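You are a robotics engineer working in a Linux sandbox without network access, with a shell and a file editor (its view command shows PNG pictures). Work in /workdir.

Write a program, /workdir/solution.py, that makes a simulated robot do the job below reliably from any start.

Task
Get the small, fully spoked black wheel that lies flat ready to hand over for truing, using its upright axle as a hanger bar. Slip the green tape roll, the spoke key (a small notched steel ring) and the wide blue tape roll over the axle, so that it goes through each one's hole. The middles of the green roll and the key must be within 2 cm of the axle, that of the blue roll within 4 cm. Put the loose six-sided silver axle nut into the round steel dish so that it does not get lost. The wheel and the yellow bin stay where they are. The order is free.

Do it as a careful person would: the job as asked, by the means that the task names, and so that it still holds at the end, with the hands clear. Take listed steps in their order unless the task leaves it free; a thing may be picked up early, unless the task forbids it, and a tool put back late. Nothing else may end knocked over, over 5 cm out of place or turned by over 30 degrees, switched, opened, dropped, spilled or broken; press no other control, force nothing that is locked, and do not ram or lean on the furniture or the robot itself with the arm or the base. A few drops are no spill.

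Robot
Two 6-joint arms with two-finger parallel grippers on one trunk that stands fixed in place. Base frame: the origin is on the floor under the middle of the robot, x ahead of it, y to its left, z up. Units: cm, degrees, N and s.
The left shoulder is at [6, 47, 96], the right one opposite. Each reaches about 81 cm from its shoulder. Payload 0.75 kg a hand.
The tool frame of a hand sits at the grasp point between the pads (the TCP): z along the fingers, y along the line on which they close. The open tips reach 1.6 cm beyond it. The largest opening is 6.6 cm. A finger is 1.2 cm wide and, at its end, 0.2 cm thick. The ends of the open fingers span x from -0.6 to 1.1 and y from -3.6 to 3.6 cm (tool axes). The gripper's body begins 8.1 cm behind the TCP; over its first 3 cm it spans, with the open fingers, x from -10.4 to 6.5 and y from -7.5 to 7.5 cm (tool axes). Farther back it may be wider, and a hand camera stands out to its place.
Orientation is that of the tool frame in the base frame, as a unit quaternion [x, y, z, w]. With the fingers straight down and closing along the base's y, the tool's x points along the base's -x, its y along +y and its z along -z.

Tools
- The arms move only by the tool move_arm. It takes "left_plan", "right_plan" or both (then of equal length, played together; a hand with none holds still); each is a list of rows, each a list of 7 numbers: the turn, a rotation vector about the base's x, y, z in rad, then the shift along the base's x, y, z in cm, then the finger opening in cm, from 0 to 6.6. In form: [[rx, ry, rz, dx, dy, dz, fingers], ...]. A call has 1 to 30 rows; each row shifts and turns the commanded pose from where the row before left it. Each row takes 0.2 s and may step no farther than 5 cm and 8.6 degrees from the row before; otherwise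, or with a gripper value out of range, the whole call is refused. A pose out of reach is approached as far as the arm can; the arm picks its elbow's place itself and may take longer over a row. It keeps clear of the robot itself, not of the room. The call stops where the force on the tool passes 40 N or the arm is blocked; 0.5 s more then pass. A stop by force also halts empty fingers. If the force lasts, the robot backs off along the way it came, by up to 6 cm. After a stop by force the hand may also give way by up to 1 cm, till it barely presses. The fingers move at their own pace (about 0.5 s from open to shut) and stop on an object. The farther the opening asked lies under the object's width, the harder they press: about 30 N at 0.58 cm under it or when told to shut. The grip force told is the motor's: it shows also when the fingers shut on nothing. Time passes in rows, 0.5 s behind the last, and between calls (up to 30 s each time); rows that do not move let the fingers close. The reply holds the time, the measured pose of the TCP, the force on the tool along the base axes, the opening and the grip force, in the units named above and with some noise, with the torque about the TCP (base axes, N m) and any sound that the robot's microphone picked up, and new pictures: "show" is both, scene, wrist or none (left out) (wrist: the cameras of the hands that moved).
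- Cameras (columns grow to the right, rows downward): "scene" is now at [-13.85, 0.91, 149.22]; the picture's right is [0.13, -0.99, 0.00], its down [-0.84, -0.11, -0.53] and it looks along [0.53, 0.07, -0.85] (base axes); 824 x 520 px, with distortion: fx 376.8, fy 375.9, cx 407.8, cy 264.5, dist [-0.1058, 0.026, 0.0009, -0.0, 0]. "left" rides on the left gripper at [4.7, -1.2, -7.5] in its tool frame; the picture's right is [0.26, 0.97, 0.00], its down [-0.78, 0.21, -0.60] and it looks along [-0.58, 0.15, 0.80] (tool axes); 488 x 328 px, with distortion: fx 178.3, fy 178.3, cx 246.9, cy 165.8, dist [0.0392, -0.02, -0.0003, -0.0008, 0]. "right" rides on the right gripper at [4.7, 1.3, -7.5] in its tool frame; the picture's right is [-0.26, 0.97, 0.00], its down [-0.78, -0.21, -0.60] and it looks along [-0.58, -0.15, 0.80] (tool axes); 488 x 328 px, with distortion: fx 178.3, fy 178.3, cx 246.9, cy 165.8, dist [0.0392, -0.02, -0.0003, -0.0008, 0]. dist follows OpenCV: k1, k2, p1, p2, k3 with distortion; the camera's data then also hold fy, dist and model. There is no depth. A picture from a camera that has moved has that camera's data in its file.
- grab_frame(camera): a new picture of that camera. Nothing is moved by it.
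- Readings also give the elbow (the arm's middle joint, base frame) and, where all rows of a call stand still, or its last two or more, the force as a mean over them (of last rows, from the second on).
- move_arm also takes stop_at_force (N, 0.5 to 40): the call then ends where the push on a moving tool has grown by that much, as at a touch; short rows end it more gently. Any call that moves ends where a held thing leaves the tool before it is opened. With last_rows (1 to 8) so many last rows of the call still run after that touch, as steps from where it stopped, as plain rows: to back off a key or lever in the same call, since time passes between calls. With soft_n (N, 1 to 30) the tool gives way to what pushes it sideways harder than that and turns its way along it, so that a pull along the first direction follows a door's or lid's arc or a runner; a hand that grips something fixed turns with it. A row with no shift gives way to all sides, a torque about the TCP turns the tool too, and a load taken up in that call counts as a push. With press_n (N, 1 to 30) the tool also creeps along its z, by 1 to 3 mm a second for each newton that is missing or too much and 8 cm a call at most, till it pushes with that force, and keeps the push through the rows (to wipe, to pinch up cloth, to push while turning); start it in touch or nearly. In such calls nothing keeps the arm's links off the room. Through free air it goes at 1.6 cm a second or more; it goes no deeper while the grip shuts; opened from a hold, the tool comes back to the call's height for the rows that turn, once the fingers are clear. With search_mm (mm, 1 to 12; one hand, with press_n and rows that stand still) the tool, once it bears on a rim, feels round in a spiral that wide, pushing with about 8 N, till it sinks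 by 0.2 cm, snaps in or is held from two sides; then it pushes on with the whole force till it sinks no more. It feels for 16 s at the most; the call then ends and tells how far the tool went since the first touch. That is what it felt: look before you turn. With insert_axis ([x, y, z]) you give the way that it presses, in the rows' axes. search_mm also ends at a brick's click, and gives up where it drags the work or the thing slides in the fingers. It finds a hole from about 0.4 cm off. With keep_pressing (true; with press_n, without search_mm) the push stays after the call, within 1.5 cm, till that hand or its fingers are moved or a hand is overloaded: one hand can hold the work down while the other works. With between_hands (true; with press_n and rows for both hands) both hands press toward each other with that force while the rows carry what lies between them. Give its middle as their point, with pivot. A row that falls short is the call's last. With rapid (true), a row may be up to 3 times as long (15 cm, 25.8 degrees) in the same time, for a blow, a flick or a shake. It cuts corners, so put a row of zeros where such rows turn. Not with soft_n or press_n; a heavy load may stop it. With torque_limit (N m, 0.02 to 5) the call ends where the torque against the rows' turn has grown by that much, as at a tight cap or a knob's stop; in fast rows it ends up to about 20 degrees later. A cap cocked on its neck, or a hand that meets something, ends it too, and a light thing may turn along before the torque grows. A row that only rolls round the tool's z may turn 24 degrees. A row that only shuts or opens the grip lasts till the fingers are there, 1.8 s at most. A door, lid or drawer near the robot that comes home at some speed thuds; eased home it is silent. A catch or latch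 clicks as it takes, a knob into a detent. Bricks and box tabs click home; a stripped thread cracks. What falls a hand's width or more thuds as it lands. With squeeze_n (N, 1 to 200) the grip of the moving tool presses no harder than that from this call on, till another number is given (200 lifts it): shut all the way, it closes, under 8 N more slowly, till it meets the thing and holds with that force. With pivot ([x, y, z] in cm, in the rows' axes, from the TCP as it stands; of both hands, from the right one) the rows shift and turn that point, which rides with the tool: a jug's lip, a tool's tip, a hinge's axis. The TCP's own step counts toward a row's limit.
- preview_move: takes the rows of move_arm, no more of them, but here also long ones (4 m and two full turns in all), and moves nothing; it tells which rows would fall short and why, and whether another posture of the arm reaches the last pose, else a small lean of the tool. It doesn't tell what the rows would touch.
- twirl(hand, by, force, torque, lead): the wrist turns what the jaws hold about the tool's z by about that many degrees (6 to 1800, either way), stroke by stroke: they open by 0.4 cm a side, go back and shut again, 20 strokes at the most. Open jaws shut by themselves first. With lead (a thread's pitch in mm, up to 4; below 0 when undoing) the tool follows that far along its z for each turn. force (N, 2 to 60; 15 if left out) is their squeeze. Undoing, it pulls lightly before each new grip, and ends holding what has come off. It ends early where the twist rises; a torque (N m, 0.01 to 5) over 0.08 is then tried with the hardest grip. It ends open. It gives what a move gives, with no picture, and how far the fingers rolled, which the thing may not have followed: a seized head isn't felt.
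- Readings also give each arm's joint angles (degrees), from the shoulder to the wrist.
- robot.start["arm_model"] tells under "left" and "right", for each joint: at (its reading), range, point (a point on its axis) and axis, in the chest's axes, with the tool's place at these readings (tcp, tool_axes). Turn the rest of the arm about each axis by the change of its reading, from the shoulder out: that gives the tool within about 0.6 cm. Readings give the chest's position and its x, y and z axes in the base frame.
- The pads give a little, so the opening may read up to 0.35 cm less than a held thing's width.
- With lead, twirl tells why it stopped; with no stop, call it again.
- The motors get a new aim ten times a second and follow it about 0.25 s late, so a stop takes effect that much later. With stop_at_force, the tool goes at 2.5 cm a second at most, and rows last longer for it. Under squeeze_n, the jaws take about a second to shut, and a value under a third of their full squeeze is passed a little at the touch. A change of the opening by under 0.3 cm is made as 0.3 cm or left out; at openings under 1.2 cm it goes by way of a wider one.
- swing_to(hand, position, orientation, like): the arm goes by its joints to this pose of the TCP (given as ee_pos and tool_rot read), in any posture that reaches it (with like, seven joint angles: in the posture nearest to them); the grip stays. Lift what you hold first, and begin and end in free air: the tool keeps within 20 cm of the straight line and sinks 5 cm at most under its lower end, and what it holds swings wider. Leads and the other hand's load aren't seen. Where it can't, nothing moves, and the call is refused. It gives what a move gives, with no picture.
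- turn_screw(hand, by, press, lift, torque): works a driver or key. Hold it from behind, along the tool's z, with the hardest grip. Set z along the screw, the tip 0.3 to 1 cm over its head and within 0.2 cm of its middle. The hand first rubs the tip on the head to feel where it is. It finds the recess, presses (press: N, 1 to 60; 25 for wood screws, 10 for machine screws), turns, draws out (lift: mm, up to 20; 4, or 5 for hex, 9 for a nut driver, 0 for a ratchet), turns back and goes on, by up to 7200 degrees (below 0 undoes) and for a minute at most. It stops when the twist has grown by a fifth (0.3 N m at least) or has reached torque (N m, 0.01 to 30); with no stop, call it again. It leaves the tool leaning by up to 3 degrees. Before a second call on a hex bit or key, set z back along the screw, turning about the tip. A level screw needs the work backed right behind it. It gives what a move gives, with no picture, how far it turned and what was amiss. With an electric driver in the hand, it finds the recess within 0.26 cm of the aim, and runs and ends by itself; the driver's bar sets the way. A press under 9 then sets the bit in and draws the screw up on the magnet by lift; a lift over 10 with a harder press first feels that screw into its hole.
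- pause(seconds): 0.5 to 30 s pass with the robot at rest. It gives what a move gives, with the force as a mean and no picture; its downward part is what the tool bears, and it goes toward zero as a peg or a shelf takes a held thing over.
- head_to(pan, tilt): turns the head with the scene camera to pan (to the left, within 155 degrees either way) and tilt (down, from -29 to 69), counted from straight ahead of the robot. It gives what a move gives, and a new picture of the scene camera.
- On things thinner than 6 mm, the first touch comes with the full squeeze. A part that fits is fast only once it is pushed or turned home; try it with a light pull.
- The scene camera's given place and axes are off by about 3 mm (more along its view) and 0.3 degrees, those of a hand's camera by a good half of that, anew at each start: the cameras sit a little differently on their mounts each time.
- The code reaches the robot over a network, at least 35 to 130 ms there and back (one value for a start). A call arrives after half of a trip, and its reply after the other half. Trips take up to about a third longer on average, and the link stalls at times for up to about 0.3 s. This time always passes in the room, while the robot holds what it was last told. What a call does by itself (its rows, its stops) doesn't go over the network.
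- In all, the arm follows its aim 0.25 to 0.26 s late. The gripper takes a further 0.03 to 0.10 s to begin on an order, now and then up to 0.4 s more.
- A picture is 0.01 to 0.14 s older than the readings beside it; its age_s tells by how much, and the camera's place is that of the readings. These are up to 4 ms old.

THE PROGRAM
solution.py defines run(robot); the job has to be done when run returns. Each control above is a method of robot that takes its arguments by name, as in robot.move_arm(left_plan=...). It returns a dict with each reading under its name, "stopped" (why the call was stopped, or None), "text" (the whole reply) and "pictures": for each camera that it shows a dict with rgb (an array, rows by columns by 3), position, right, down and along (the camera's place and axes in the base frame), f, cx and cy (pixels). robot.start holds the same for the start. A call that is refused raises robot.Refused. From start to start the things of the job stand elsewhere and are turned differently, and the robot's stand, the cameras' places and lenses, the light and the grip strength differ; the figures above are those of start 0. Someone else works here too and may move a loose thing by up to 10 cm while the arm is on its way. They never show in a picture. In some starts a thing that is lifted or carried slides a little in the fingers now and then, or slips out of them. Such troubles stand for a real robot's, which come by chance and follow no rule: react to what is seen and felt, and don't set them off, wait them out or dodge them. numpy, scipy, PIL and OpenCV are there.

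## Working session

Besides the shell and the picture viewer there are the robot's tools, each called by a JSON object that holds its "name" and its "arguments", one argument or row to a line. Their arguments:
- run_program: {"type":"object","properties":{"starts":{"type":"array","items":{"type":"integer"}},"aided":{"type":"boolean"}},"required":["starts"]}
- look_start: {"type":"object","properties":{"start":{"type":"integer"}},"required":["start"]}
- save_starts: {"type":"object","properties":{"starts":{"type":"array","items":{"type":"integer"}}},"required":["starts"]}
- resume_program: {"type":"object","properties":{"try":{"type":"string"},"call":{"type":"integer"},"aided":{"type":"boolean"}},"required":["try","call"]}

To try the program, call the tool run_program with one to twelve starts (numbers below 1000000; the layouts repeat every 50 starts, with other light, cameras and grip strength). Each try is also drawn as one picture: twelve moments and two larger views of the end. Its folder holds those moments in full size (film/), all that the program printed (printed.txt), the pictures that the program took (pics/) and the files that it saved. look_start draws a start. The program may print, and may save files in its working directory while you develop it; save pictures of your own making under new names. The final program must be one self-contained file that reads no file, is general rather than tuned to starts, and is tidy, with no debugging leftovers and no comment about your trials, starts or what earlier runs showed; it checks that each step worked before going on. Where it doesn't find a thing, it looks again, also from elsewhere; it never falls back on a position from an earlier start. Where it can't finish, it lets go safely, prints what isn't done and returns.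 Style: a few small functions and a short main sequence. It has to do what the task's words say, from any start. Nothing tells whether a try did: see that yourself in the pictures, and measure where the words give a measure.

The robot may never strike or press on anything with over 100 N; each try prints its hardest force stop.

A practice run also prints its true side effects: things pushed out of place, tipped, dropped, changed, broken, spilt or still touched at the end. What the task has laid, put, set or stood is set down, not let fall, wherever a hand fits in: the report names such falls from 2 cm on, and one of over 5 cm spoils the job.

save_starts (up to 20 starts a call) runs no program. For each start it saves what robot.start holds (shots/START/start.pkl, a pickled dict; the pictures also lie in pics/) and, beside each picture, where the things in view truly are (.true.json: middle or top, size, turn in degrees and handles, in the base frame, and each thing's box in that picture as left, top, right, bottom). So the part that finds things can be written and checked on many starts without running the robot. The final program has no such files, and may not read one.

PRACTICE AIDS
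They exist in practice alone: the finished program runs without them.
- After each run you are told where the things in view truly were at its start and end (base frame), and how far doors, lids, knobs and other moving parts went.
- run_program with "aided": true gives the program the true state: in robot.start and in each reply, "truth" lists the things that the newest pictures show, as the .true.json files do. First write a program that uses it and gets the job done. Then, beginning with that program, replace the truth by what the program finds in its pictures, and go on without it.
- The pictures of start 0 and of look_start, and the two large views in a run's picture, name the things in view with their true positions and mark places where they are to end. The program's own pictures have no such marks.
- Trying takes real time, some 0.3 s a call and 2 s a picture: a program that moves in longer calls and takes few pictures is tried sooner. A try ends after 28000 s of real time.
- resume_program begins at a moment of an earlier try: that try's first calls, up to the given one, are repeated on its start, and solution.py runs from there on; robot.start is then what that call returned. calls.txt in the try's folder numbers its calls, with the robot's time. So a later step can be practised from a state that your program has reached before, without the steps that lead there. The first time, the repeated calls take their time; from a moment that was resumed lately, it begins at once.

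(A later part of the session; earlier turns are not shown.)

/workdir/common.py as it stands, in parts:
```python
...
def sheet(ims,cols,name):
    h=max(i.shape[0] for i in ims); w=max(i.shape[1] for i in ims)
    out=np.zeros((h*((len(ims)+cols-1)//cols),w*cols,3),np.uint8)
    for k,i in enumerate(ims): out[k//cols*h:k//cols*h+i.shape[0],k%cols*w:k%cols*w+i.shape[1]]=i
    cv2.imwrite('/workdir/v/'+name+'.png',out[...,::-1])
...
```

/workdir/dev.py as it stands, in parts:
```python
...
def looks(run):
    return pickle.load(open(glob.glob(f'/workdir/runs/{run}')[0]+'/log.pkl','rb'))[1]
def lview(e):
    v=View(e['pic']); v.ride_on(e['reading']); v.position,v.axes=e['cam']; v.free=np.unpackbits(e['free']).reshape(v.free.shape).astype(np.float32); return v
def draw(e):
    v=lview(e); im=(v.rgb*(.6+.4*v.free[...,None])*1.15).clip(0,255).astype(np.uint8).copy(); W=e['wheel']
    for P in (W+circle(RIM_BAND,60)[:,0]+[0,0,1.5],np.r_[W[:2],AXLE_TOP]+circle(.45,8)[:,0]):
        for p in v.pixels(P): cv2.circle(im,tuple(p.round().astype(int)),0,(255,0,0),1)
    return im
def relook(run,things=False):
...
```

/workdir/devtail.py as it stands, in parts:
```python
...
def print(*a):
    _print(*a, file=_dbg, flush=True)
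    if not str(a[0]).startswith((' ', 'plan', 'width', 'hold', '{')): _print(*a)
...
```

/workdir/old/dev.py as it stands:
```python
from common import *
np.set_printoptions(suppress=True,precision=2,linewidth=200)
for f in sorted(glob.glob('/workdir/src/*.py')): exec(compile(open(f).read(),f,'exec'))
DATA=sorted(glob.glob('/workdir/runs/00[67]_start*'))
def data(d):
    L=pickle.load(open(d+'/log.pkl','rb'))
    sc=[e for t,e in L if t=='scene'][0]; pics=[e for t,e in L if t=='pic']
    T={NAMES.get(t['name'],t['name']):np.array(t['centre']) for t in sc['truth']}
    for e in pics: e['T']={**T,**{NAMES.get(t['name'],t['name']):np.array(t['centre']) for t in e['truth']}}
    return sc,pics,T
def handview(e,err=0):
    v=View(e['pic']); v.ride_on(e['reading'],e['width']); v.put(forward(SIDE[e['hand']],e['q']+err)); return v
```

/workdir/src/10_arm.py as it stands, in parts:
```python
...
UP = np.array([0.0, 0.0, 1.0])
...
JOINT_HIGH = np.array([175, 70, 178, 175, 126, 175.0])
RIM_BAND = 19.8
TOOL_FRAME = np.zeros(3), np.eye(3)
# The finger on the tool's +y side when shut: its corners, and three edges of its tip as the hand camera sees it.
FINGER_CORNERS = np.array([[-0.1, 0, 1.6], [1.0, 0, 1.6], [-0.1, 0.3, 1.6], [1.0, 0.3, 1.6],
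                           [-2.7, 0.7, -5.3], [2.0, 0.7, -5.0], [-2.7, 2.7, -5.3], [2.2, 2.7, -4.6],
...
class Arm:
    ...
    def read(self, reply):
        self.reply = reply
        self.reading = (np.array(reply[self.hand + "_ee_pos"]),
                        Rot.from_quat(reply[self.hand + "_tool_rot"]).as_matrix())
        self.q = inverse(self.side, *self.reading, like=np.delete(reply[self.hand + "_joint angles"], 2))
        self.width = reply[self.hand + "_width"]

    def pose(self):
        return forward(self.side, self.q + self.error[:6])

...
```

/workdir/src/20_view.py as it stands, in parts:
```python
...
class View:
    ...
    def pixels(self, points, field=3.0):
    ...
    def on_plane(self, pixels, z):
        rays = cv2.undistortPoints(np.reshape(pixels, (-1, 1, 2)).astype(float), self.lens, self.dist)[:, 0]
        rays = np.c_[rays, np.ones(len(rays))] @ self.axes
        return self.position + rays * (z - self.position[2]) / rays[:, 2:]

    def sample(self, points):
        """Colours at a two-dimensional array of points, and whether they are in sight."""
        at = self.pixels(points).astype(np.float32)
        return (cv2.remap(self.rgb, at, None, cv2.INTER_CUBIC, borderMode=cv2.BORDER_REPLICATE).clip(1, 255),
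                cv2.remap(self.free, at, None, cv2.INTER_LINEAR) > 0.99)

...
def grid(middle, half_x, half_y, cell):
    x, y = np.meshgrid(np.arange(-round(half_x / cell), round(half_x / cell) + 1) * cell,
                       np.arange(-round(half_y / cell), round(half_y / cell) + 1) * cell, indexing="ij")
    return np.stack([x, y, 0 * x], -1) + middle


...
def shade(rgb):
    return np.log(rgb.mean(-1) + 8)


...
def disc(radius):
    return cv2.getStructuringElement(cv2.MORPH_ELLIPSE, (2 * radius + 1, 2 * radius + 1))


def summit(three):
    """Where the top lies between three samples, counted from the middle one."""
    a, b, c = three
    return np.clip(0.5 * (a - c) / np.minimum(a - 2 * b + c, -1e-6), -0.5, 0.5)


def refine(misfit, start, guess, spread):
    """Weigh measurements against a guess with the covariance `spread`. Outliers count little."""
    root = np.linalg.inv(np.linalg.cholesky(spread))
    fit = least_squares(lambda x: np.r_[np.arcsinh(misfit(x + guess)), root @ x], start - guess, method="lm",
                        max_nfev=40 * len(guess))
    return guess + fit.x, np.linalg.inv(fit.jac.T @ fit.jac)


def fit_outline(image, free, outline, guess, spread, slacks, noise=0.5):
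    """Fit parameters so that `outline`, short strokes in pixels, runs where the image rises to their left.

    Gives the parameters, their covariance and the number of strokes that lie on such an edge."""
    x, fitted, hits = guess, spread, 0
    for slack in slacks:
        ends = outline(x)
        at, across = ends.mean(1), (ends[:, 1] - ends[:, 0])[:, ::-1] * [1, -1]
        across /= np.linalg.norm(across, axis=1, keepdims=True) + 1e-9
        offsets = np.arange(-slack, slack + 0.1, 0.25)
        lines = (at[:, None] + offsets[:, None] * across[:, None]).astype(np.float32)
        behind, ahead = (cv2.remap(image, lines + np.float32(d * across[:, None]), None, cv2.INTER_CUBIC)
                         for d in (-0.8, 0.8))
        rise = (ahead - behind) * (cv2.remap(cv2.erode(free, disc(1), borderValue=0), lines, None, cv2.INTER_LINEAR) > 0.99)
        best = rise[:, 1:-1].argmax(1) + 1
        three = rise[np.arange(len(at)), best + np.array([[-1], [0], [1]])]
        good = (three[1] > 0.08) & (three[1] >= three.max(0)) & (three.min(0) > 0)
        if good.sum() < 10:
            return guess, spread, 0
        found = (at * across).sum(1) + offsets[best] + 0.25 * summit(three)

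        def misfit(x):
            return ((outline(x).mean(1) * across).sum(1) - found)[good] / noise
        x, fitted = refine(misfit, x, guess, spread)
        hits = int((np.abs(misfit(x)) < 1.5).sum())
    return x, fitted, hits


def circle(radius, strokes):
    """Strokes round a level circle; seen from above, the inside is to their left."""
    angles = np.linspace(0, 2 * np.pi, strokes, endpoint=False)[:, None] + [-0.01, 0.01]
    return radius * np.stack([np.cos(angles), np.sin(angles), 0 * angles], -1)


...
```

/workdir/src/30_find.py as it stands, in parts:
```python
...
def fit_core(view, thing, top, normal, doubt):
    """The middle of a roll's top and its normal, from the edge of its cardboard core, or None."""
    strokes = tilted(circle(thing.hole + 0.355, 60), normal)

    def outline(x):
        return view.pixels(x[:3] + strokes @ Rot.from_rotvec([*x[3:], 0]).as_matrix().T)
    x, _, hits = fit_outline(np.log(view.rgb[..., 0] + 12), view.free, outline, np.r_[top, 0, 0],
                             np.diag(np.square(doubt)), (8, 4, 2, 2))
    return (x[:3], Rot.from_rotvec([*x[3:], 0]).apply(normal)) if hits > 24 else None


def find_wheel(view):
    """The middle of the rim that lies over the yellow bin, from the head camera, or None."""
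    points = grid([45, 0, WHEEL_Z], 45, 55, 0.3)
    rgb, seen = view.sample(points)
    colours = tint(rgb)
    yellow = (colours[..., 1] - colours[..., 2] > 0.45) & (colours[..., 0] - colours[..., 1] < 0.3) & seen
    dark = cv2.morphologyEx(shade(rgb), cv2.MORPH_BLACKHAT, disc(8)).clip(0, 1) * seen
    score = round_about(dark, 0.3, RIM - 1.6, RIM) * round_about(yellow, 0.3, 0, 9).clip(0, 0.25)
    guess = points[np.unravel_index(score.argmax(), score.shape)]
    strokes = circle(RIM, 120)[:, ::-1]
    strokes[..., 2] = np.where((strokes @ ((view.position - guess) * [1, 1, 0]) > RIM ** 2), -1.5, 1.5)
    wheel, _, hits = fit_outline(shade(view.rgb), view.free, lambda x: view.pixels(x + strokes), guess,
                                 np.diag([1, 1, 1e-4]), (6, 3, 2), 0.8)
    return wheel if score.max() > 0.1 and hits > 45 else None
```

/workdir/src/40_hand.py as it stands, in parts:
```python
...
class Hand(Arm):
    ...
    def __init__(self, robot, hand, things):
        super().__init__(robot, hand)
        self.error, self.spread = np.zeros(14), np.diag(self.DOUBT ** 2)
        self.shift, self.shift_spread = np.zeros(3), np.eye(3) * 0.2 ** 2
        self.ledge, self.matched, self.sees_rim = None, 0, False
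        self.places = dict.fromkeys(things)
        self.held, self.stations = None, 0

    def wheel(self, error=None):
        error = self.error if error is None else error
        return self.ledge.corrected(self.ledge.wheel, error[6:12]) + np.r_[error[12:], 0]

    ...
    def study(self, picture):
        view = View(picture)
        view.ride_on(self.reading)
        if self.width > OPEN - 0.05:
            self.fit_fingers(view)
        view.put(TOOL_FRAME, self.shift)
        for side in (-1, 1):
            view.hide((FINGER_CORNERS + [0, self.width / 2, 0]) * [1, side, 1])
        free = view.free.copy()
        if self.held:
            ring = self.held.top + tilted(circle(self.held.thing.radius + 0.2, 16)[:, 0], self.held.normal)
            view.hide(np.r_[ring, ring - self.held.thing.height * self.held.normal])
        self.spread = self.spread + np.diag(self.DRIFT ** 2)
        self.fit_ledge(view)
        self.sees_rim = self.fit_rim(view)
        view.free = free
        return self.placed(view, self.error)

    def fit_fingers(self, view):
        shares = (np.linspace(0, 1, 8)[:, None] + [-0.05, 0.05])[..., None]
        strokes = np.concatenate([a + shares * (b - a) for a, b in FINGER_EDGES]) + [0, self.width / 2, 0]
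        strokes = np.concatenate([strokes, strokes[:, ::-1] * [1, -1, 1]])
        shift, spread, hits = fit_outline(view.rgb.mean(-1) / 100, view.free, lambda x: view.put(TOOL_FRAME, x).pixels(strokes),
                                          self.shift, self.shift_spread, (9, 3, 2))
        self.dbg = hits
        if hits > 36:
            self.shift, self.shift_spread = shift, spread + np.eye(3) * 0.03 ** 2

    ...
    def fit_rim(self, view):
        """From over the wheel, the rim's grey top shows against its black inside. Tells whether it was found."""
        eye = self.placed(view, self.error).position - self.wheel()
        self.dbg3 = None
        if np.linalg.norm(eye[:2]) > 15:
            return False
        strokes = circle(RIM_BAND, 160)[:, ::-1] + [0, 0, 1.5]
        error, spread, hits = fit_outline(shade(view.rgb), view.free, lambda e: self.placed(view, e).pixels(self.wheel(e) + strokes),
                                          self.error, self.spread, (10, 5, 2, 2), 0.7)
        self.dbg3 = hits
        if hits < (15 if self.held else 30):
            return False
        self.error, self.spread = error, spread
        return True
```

View /workdir/v/a.png

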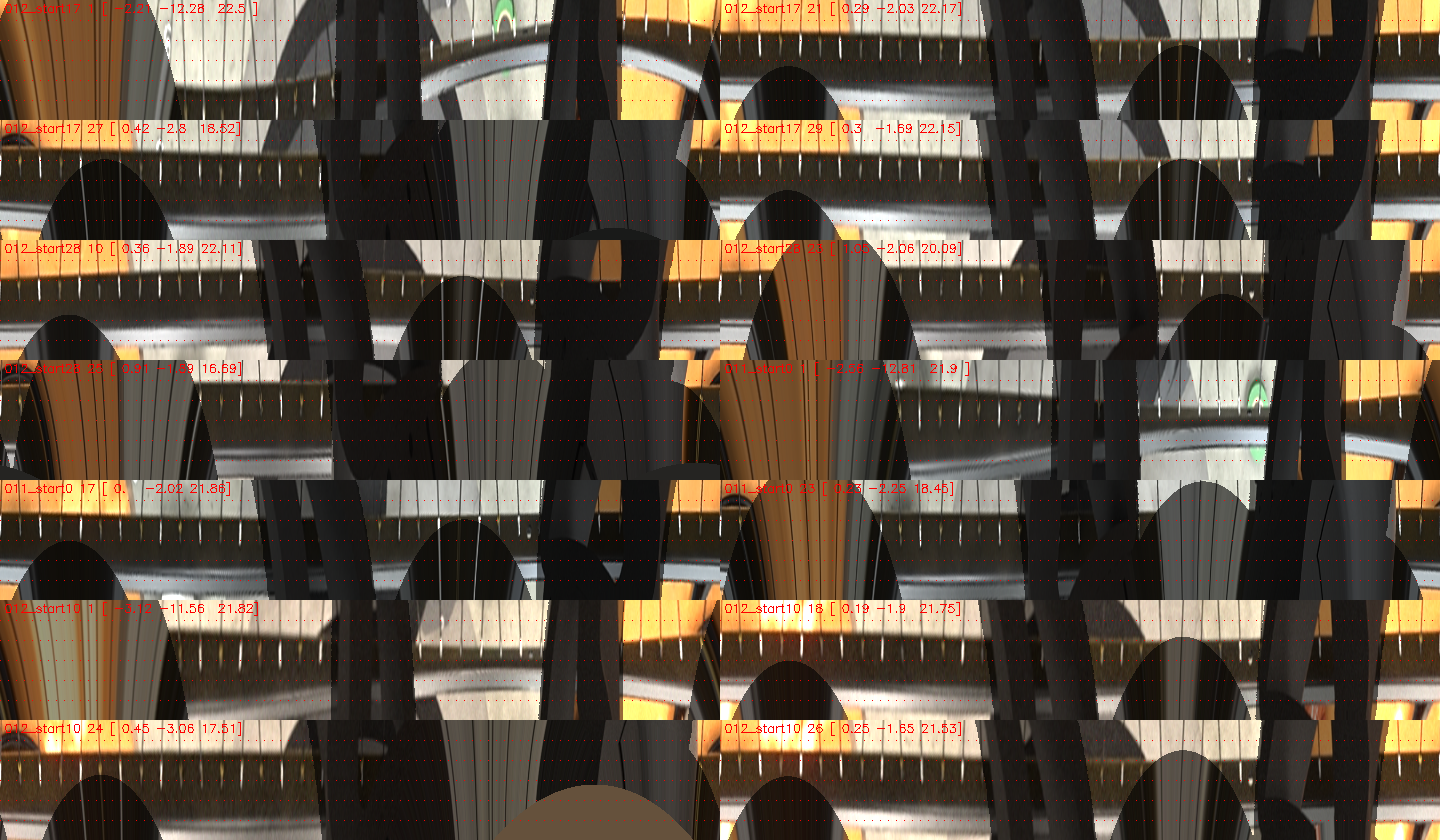

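```bash
cd /workdir && cp -r src src_v1 && python3 - <<'E'
p='/workdir/src/20_view.py'; s=open(p).read()
a=s.index('def fit_outline'); b=s.index('def circle(')
s=s[:a]+'''def rises(image, free, ends, slack):
    """For strokes in pixels: the way to their left, offsets along it, and how the image rises there."""
    across = (ends[:, 1] - ends[:, 0])[:, ::-1] * [1, -1]
    across /= np.linalg.norm(across, axis=1, keepdims=True) + 1e-9
    offsets = np.arange(-slack, slack + 0.1, 0.25)
    lines = (ends.mean(1)[:, None] + offsets[:, None] * across[:, None]).astype(np.float32)
    behind, ahead = (cv2.remap(image, lines + np.float32(d * across[:, None]), None, cv2.INTER_CUBIC) for d in (-0.8, 0.8))
    seen = cv2.remap(cv2.erode(free, disc(1), borderValue=0), lines, None, cv2.INTER_LINEAR) > 0.99
    return across, offsets, (ahead - behind) * seen


def likeliest(image, free, outline, guess, spread):
    """Of many random parameters round the guess, those that put the outline on most edges."""
    ends, root = outline(guess), np.linalg.cholesky(spread)
    across, offsets, rise = rises(image, free, ends, 30)
    votes = cv2.GaussianBlur(rise.clip(-0.05, 0.2).astype(np.float32), (25, 1), 4)
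    slopes = np.array([((outline(guess + 0.1 * way) - ends).mean(1) * across).sum(1) / 0.1 for way in root.T])
    draws = np.random.default_rng(0).normal(size=(6000, len(guess))) * np.linspace(0, 2.5, 6000)[:, None]
    columns = np.clip(4 * draws @ slopes + len(offsets) / 2, 0, len(offsets) - 1).astype(int)
    return guess + root @ draws[votes[np.arange(len(ends)), columns].sum(1).argmax()]


def fit_outline(image, free, outline, guess, spread, noise=0.5):
    """Fit parameters so that `outline`, short strokes in pixels, runs where the image rises to their left.

    Gives the parameters, their covariance and the number of strokes that lie on such an edge."""
    x, fitted, hits = likeliest(image, free, outline, guess, spread), spread, 0
    for slack in (4, 2.5, 2):
        ends = outline(x)
        across, offsets, rise = rises(image, free, ends, slack)
        best = rise[:, 1:-1].argmax(1) + 1
        three = rise[np.arange(len(ends)), best + np.array([[-1], [0], [1]])]
        good = (three[1] > 0.08) & (three[1] >= three.max(0)) & (three.min(0) > 0)
        if good.sum() < 10:
            return guess, spread, 0
        found = (ends.mean(1) * across).sum(1) + offsets[best] + 0.25 * summit(three)

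        def misfit(x):
            return ((outline(x).mean(1) * across).sum(1) - found)[good] / noise
        x, fitted = refine(misfit, x, guess, spread)
        hits = int((np.abs(misfit(x)) < 1.5).sum())
    return x, fitted, hits


'''+s[b:]
open(p,'w').write(s)
p='/workdir/src/30_find.py'; s=open(p).read()
s=s.replace("np.diag(np.square(doubt)), (8, 4, 2, 2))","np.diag(np.square(doubt)))").replace("np.diag([1, 1, 1e-4]), (6, 3, 2), 0.8)","np.diag([0.5, 0.5, 1e-4]), 0.8)")
open(p,'w').write(s)
p='/workdir/src/40_hand.py'; s=open(p).read()
s=s.replace("self.shift, self.shift_spread, (9, 3, 2))","self.shift, self.shift_spread)").replace("self.error, self.spread, (10, 5, 2, 2), 0.7)","self.error, self.spread, 0.7)")
s=s.replace("strokes = circle(RIM_BAND, 160)[:, ::-1] + [0, 0, 1.5]","strokes = np.r_[circle(RIM_BAND, 160)[:, ::-1] + 1.5 * UP, circle(RIM_IN[0], 160) - RIM_IN[1] * UP]")
s=s.replace("self.spread = self.spread + np.diag(self.DRIFT ** 2)","self.spread = self.spread + np.diag(self.DRIFT ** 2 + np.r_[POSTURE * (self.q - self.looked_at), np.zeros(8)] ** 2)\n        self.looked_at = self.q")
s=s.replace("self.held, self.stations = None, 0","self.held, self.stations, self.looked_at = None, 0, self.q")
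open(p,'w').write(s)
p='/workdir/src/10_arm.py'; s=open(p).read()
s=s.replace("RIM_BAND = 19.8\n","RIM_BAND = 19.8\nRIM_IN = [20.05, 1.5]\nPOSTURE = 0.005\n")
open(p,'w').write(s)
E
cat > t_rim2.py <<'E'
# radial residuals of the inner silhouette at looks that were well fitted with the band only
from dev import *
D=[]
for r in sorted(glob.glob('runs/01[12]_start*')):
    L=looks(r[5:])
    for i,e in enumerate(L):
        v=lview(e); W=e['wheel']
        if i>2 and np.linalg.norm((v.position-W)[:2])<15 and (not e['held'] or e['held'][0][0]=='s') and '17' not in r:
            S=circle(20.05,160)-1.5*UP; ends=v.pixels(W+S); ac,off,rise=rises(shade(v.rgb),v.free,ends,6)
            k=rise.argmax(1); g=(rise.max(1)>.25)&(k>0)&(k<len(off)-1)
            P=v.on_plane(ends.mean(1)+ac*off[k][:,None],W[2]-1.5)-W; rr=np.hypot(P[:,0],P[:,1])
            e0=v.position-W; d=P[:,:2]/rr[:,None]
            D+=[np.c_[rr,(rr-d@e0[:2])/(e0[2]+1.5)][g]]
D=np.concatenate(D)
for a in np.arange(.3,1.6,.1):
    m=(D[:,1]>a)&(D[:,1]<a+.1)
    if m.sum()>20: print(round(a+.05,2),m.sum(),np.percentile(D[m,0],[25,50,75]))
E
python3 t_rim2.py
```

```text
0.35 548 [19.81 19.87 19.92]
0.45 157 [19.92 19.98 20.08]
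0.55 140 [19.84 19.87 20.  ]
0.65 165 [19.9  19.94 19.97]
0.75 1058 [19.89 20.09 20.16]
0.85 3281 [19.87 19.92 20.17]
0.95 2981 [19.95 20.09 20.21]
1.05 1323 [20.05 20.31 20.37]
1.15 687 [20.27 20.37 20.42]
1.25 530 [20.38 20.43 20.47]
1.35 489 [20.39 20.46 20.51]
```

```bash
cd /workdir && cat > t_rim2.py <<'E'
from dev import *
D=[]
for r in sorted(glob.glob('runs/01[12]_start*')):
    L=looks(r[5:])
    for i,e in enumerate(L):
        v=lview(e); W=e['wheel']
        if np.linalg.norm((v.position-W)[:2])<15 and (not e['held'] or e['held'][0][0]=='s') and '17' not in r:
            out=[];G=True
            for S in (circle(19.8,160)[:,::-1]+1.5*UP,circle(20.05,160)-1.5*UP):
                ends=v.pixels(W+S); ac,off,rise=rises(shade(v.rgb),v.free,ends,5)
                k=rise.argmax(1); G=G&(rise.max(1)>.25)&(k>0)&(k<len(off)-1)
                P=v.on_plane(ends.mean(1)+ac*off[k][:,None],W[2])-W; out.append(np.hypot(P[:,0],P[:,1]))
            e0=v.position-W; d=P[:,:2]/out[1][:,None]
            D+=[np.c_[out[0],out[1],(20-d@e0[:2])/e0[2],np.degrees(np.arctan2(d[:,1],d[:,0]))][G]]
D=np.concatenate(D)
for a in np.arange(.3,1.7,.1):
    m=(D[:,2]>a)&(D[:,2]<a+.1)
    if m.sum()>20: print(round(a+.05,2),m.sum(),np.percentile(D[m,0]-D[m,1],[25,50,75]),np.percentile(D[m,0],[25,50,75]),np.percentile(D[m,1],[25,50,75]))
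for a in range(-180,180,15):
    m=(D[:,2]>.8)&(D[:,2]<1.05)&(D[:,3]>a)&(D[:,3]<a+15)
    if m.sum()>20: print(a,m.sum(),np.percentile((D[m,0]-D[m,1])-2.5*D[m,2],[25,50,75]))
E
python3 t_rim2.py
```

```text
0.35 787 [0.93 0.98 1.04] [20.33 20.36 20.39] [19.32 19.38 19.43]
0.45 347 [1.08 1.16 1.22] [20.48 20.52 20.56] [19.31 19.35 19.4 ]
0.55 142 [1.41 1.55 1.64] [20.63 20.68 20.73] [19.05 19.1  19.27]
0.65 254 [1.76 1.86 1.96] [20.81 20.87 20.94] [18.96 19.   19.05]
0.75 245 [2.12 2.22 2.31] [21.05 21.11 21.17] [18.86 18.91 18.95]
0.85 1344 [2.17 2.5  2.58] [21.14 21.19 21.24] [18.64 18.72 18.97]
0.95 2704 [2.4  2.64 2.78] [21.21 21.31 21.42] [18.58 18.65 18.8 ]
1.05 1293 [2.57 2.75 2.93] [21.37 21.51 21.58] [18.56 18.76 18.83]
1.15 968 [2.83 2.94 3.11] [21.6  21.67 21.72] [18.64 18.72 18.77]
1.25 586 [3.12 3.21 3.33] [21.79 21.84 21.89] [18.55 18.63 18.68]
1.35 577 [3.35 3.42 3.5 ] [21.89 21.95 22.02] [18.47 18.54 18.6 ]
1.45 343 [3.49 3.56 3.65] [21.93 22.01 22.11] [18.39 18.46 18.52]
-180 170 [0.08 0.31 0.43]
-165 383 [0.02 0.28 0.43]
-135 24 [-0.29 -0.05  0.12]
-105 266 [-0.01  0.04  0.09]
-30 378 [0.34 0.36 0.39]
-15 571 [0.32 0.37 0.4 ]
0 491 [0.05 0.36 0.39]
15 288 [-0.05  0.08  0.38]
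30 44 [-0.27 -0.19 -0.11]
45 278 [0.01 0.28 0.34]
60 399 [0.28 0.32 0.36]
75 389 [0.29 0.36 0.41]
90 346 [-0.05  0.02  0.36]
105 399 [-0.08 -0.03  0.01]
120 259 [-0.1  -0.04  0.  ]
150 104 [0.07 0.14 0.52]
```

```bash
cd /workdir && python3 - <<'E'
from dev import *
rows=[]
for r,i in (('012_start28',10),('011_start0',17),('012_start10',26),('012_start17',29)):
    e=looks(r)[i]; v=lview(e); W=e['wheel']
    a=np.radians(np.arange(-180,180,.25)); R=np.arange(17.5,22.5,.025)
    P=W+np.stack([np.outer(R,np.cos(a)),np.outer(R,np.sin(a)),0*np.outer(R,a)],-1)
    rgb,seen=v.sample(P); im=(255*(rgb/255)**.5*(.3+.7*seen[...,None])).clip(0,255).astype(np.uint8)
    for rr in (18,19,20,21,22): im[int((rr-17.5)/.025),::12]=(255,0,0)
    rows.append(im)
sheet(rows,1,'a')
E
```

```text
(no output)
```

View /workdir/v/a.png

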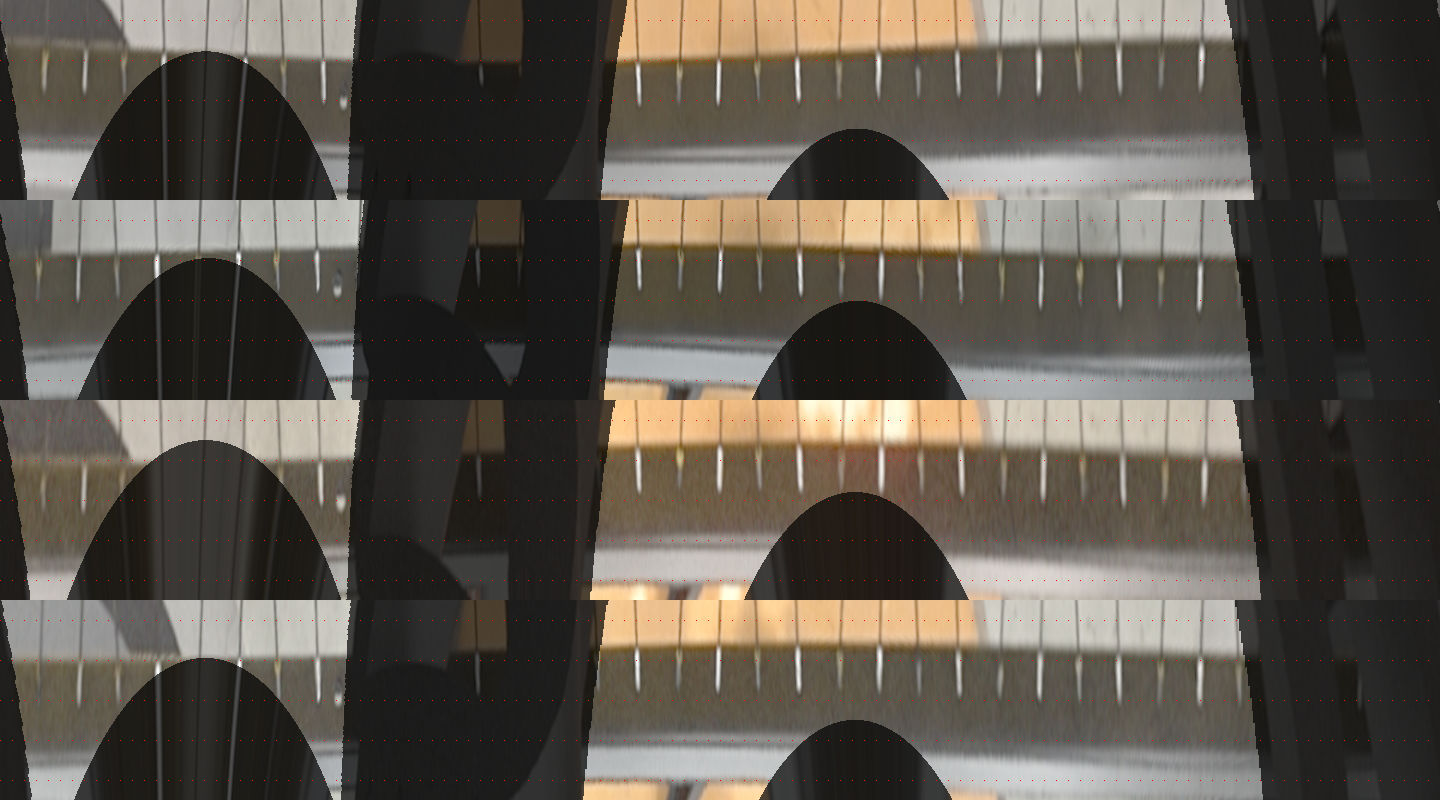

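```bash
cd /workdir && python3 - <<'E'
p='/workdir/src/40_hand.py'; s=open(p).read()
s=s.replace("strokes = np.r_[circle(RIM_BAND, 160)[:, ::-1] + 1.5 * UP, circle(RIM_IN[0], 160) - RIM_IN[1] * UP]","strokes = circle(RIM_IN[0], 160) - RIM_IN[1] * UP")
s=s.replace("the rim's grey top shows against its black inside","the rim's black inner edge stands out")
open(p,'w').write(s)
E
cat > t_rim3.py <<'E'
from dev import *
import sys,dev
from multiprocessing import Pool
RIM_IN[:]=[float(sys.argv[1]),float(sys.argv[2])]; dev.POSTURE=float(sys.argv[3])
def one(r):
    out=[]; W=None
    for i,(a,e,v) in enumerate(relook(r[5:])):
        T=e['truth']; W=np.array(T['wheel']['centre']) if 'wheel' in T else W
        if e['hand']=='left': break
        if a.dbg3 is not None and not a.held: out.append((r,i,'open',a.dbg3,np.zeros(3)))
        if a.held and a.dbg3 is not None:
            t=a.held.thing; n=t.name.split()[0].replace('spoke','key'); tcp,ax=a.pose()
            est=tcp+ax@(a.held.top-a.held.normal*t.height/2)-a.wheel()
            if n in T and e['held'] and prev and prev[0]==n: out.append((r,i,n,a.dbg3,est-(np.array(T[n]['centre'])-W)))
            prev=(n,)
        else: prev=None
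    return out
R=sorted(glob.glob('runs/01[12]_start*'))
O=sum(Pool(2).map(one,R[::int(sys.argv[4])]),[])
for n in ('open','blue','green','key'):
    X=np.array([o[4] for o in O if o[2]==n]); h=[o[3] for o in O if o[2]==n]
    print(n,len(X),'hits',np.percentile(h,[0,10,50,100]),'mean',X.mean(0),'sd',X.std(0),'max',np.abs(X).max(0))
for o in O:
    if np.abs(o[4]).max()>.45 or o[3]<25: print(o)
E
time python3 t_rim3.py 19.75 1.0 0.005 1
```

```text
open 81 hits [ 72.  78.  95. 108.] mean [0. 0. 0.] sd [0. 0. 0.] max [0. 0. 0.]
blue 33 hits [22. 23. 38. 57.] mean [ 0.02 -0.16  0.11] sd [0.11 0.08 0.04] max [0.25 0.26 0.19]
green 32 hits [30.  33.1 66.  79. ] mean [-0.06 -0.12  0.17] sd [0.12 0.09 0.04] max [0.32 0.3  0.24]
key 32 hits [39.  42.2 58.  77. ] mean [-0.05 -0.1   0.13] sd [0.11 0.1  0.1 ] max [0.26 0.32 0.39]
('runs/012_start10', 9, 'blue', 24, array([ 0.09, -0.12,  0.11]))
('runs/012_start13', 10, 'blue', 23, array([ 0.1 , -0.21,  0.12]))
('runs/012_start16', 9, 'blue', 24, array([ 0.16, -0.15,  0.08]))
('runs/012_start18', 16, 'blue', 23, array([-0.03, -0.21,  0.12]))
('runs/012_start21', 10, 'blue', 23, array([ 0.01, -0.16,  0.17]))
('runs/012_start24', 9, 'blue', 22, array([-0.08, -0.  ,  0.15]))
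('runs/012_start27', 9, 'blue', 24, array([ 0.12, -0.15,  0.14]))
('runs/012_start28', 9, 'blue', 23, array([ 0.04, -0.21,  0.17]))
real	1m27.022s
user	2m40.267s
sys	0m0.822s
```

```bash
cd /workdir && python3 t_rim3.py 19.62 1.0 0.005 2 | head -4;  python3 t_rim3.py 19.85 1.25 0.005 2 | head -4; python3 t_rim3.py 19.62 1.0 0.012 2 | head -4
```

```text
open 41 hits [ 71.  78.  96. 107.] mean [0. 0. 0.] sd [0. 0. 0.] max [0. 0. 0.]
blue 16 hits [23.  23.5 36.  49. ] mean [ 0.1  -0.11 -0.02] sd [0.12 0.05 0.02] max [0.32 0.21 0.06]
green 16 hits [34.  36.5 62.5 75. ] mean [-0.03 -0.03  0.04] sd [0.12 0.09 0.03] max [0.28 0.19 0.1 ]
key 16 hits [41. 47. 62. 77.] mean [ 0.02 -0.02  0.  ] sd [0.12 0.1  0.11] max [0.28 0.23 0.27]
open 41 hits [ 72.  78.  95. 107.] mean [0. 0. 0.] sd [0. 0. 0.] max [0. 0. 0.]
blue 16 hits [23. 24. 38. 47.] mean [ 0.07 -0.13 -0.04] sd [0.12 0.04 0.02] max [0.27 0.23 0.07]
green 16 hits [34.  36.  62.5 75. ] mean [-0.03 -0.07  0.01] sd [0.13 0.09 0.03] max [0.27 0.24 0.05]
key 16 hits [41. 47. 62. 77.] mean [ 0.02 -0.04 -0.02] sd [0.12 0.1  0.11] max [0.29 0.25 0.23]
open 41 hits [ 71.  78.  96. 106.] mean [0. 0. 0.] sd [0. 0. 0.] max [0. 0. 0.]
blue 16 hits [23.  23.5 37.5 48. ] mean [ 0.18 -0.13 -0.01] sd [0.09 0.06 0.02] max [0.34 0.25 0.05]
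green 16 hits [34.  38.  61.5 75. ] mean [-0.04  0.02  0.04] sd [0.13 0.09 0.03] max [0.28 0.14 0.09]
key 16 hits [41.  46.5 62.  77. ] mean [-0.01  0.03  0.  ] sd [0.12 0.11 0.11] max [0.25 0.19 0.26]
```

```bash
cd /workdir && python3 - <<'E'
p='/workdir/src/10_arm.py'; s=open(p).read()
s=s.replace("RIM_BAND = 19.8\nRIM_IN = [20.05, 1.5]\nPOSTURE = 0.005\n","RIM_EDGE = 19.62\n")
open(p,'w').write(s)
p='/workdir/src/40_hand.py'; s=open(p).read()
s=s.replace("circle(RIM_IN[0], 160) - RIM_IN[1] * UP","circle(RIM_EDGE, 160) - UP").replace("POSTURE *","0.005 *").replace("(15 if self.held else 30)","(18 if self.held else 50)")
open(p,'w').write(s)
p='/workdir/dev.py'; s=open(p).read()
s=s.replace("circle(RIM_BAND,60)[:,0]+[0,0,1.5]","circle(RIM_EDGE,60)[:,0]-UP")
open(p,'w').write(s)
E
python3 - <<'E'
from dev import *
ims=[]
L=looks('011_start0'); e=L[-1]; v=lview(e); c=e['places']['steel dish']; print(c,v.position)
for z in (78.15,82.2):
    P=grid([c[0],c[1],z],9,9,.03); rgb,seen=v.sample(P); im=rgb.astype(np.uint8).copy()
    for r in (5,6,7,8):
        for a in range(0,360,6): cv2.circle(im,(int(300+r/.03*np.cos(np.radians(a))),int(300+r/.03*np.sin(np.radians(a)))),1,(255,0,0),-1)
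    ims.append(im)
sheet(ims,2,'a')
E
```

```text
[50.07 40.25 82.2 ] [52.32 38.6  95.69]
```

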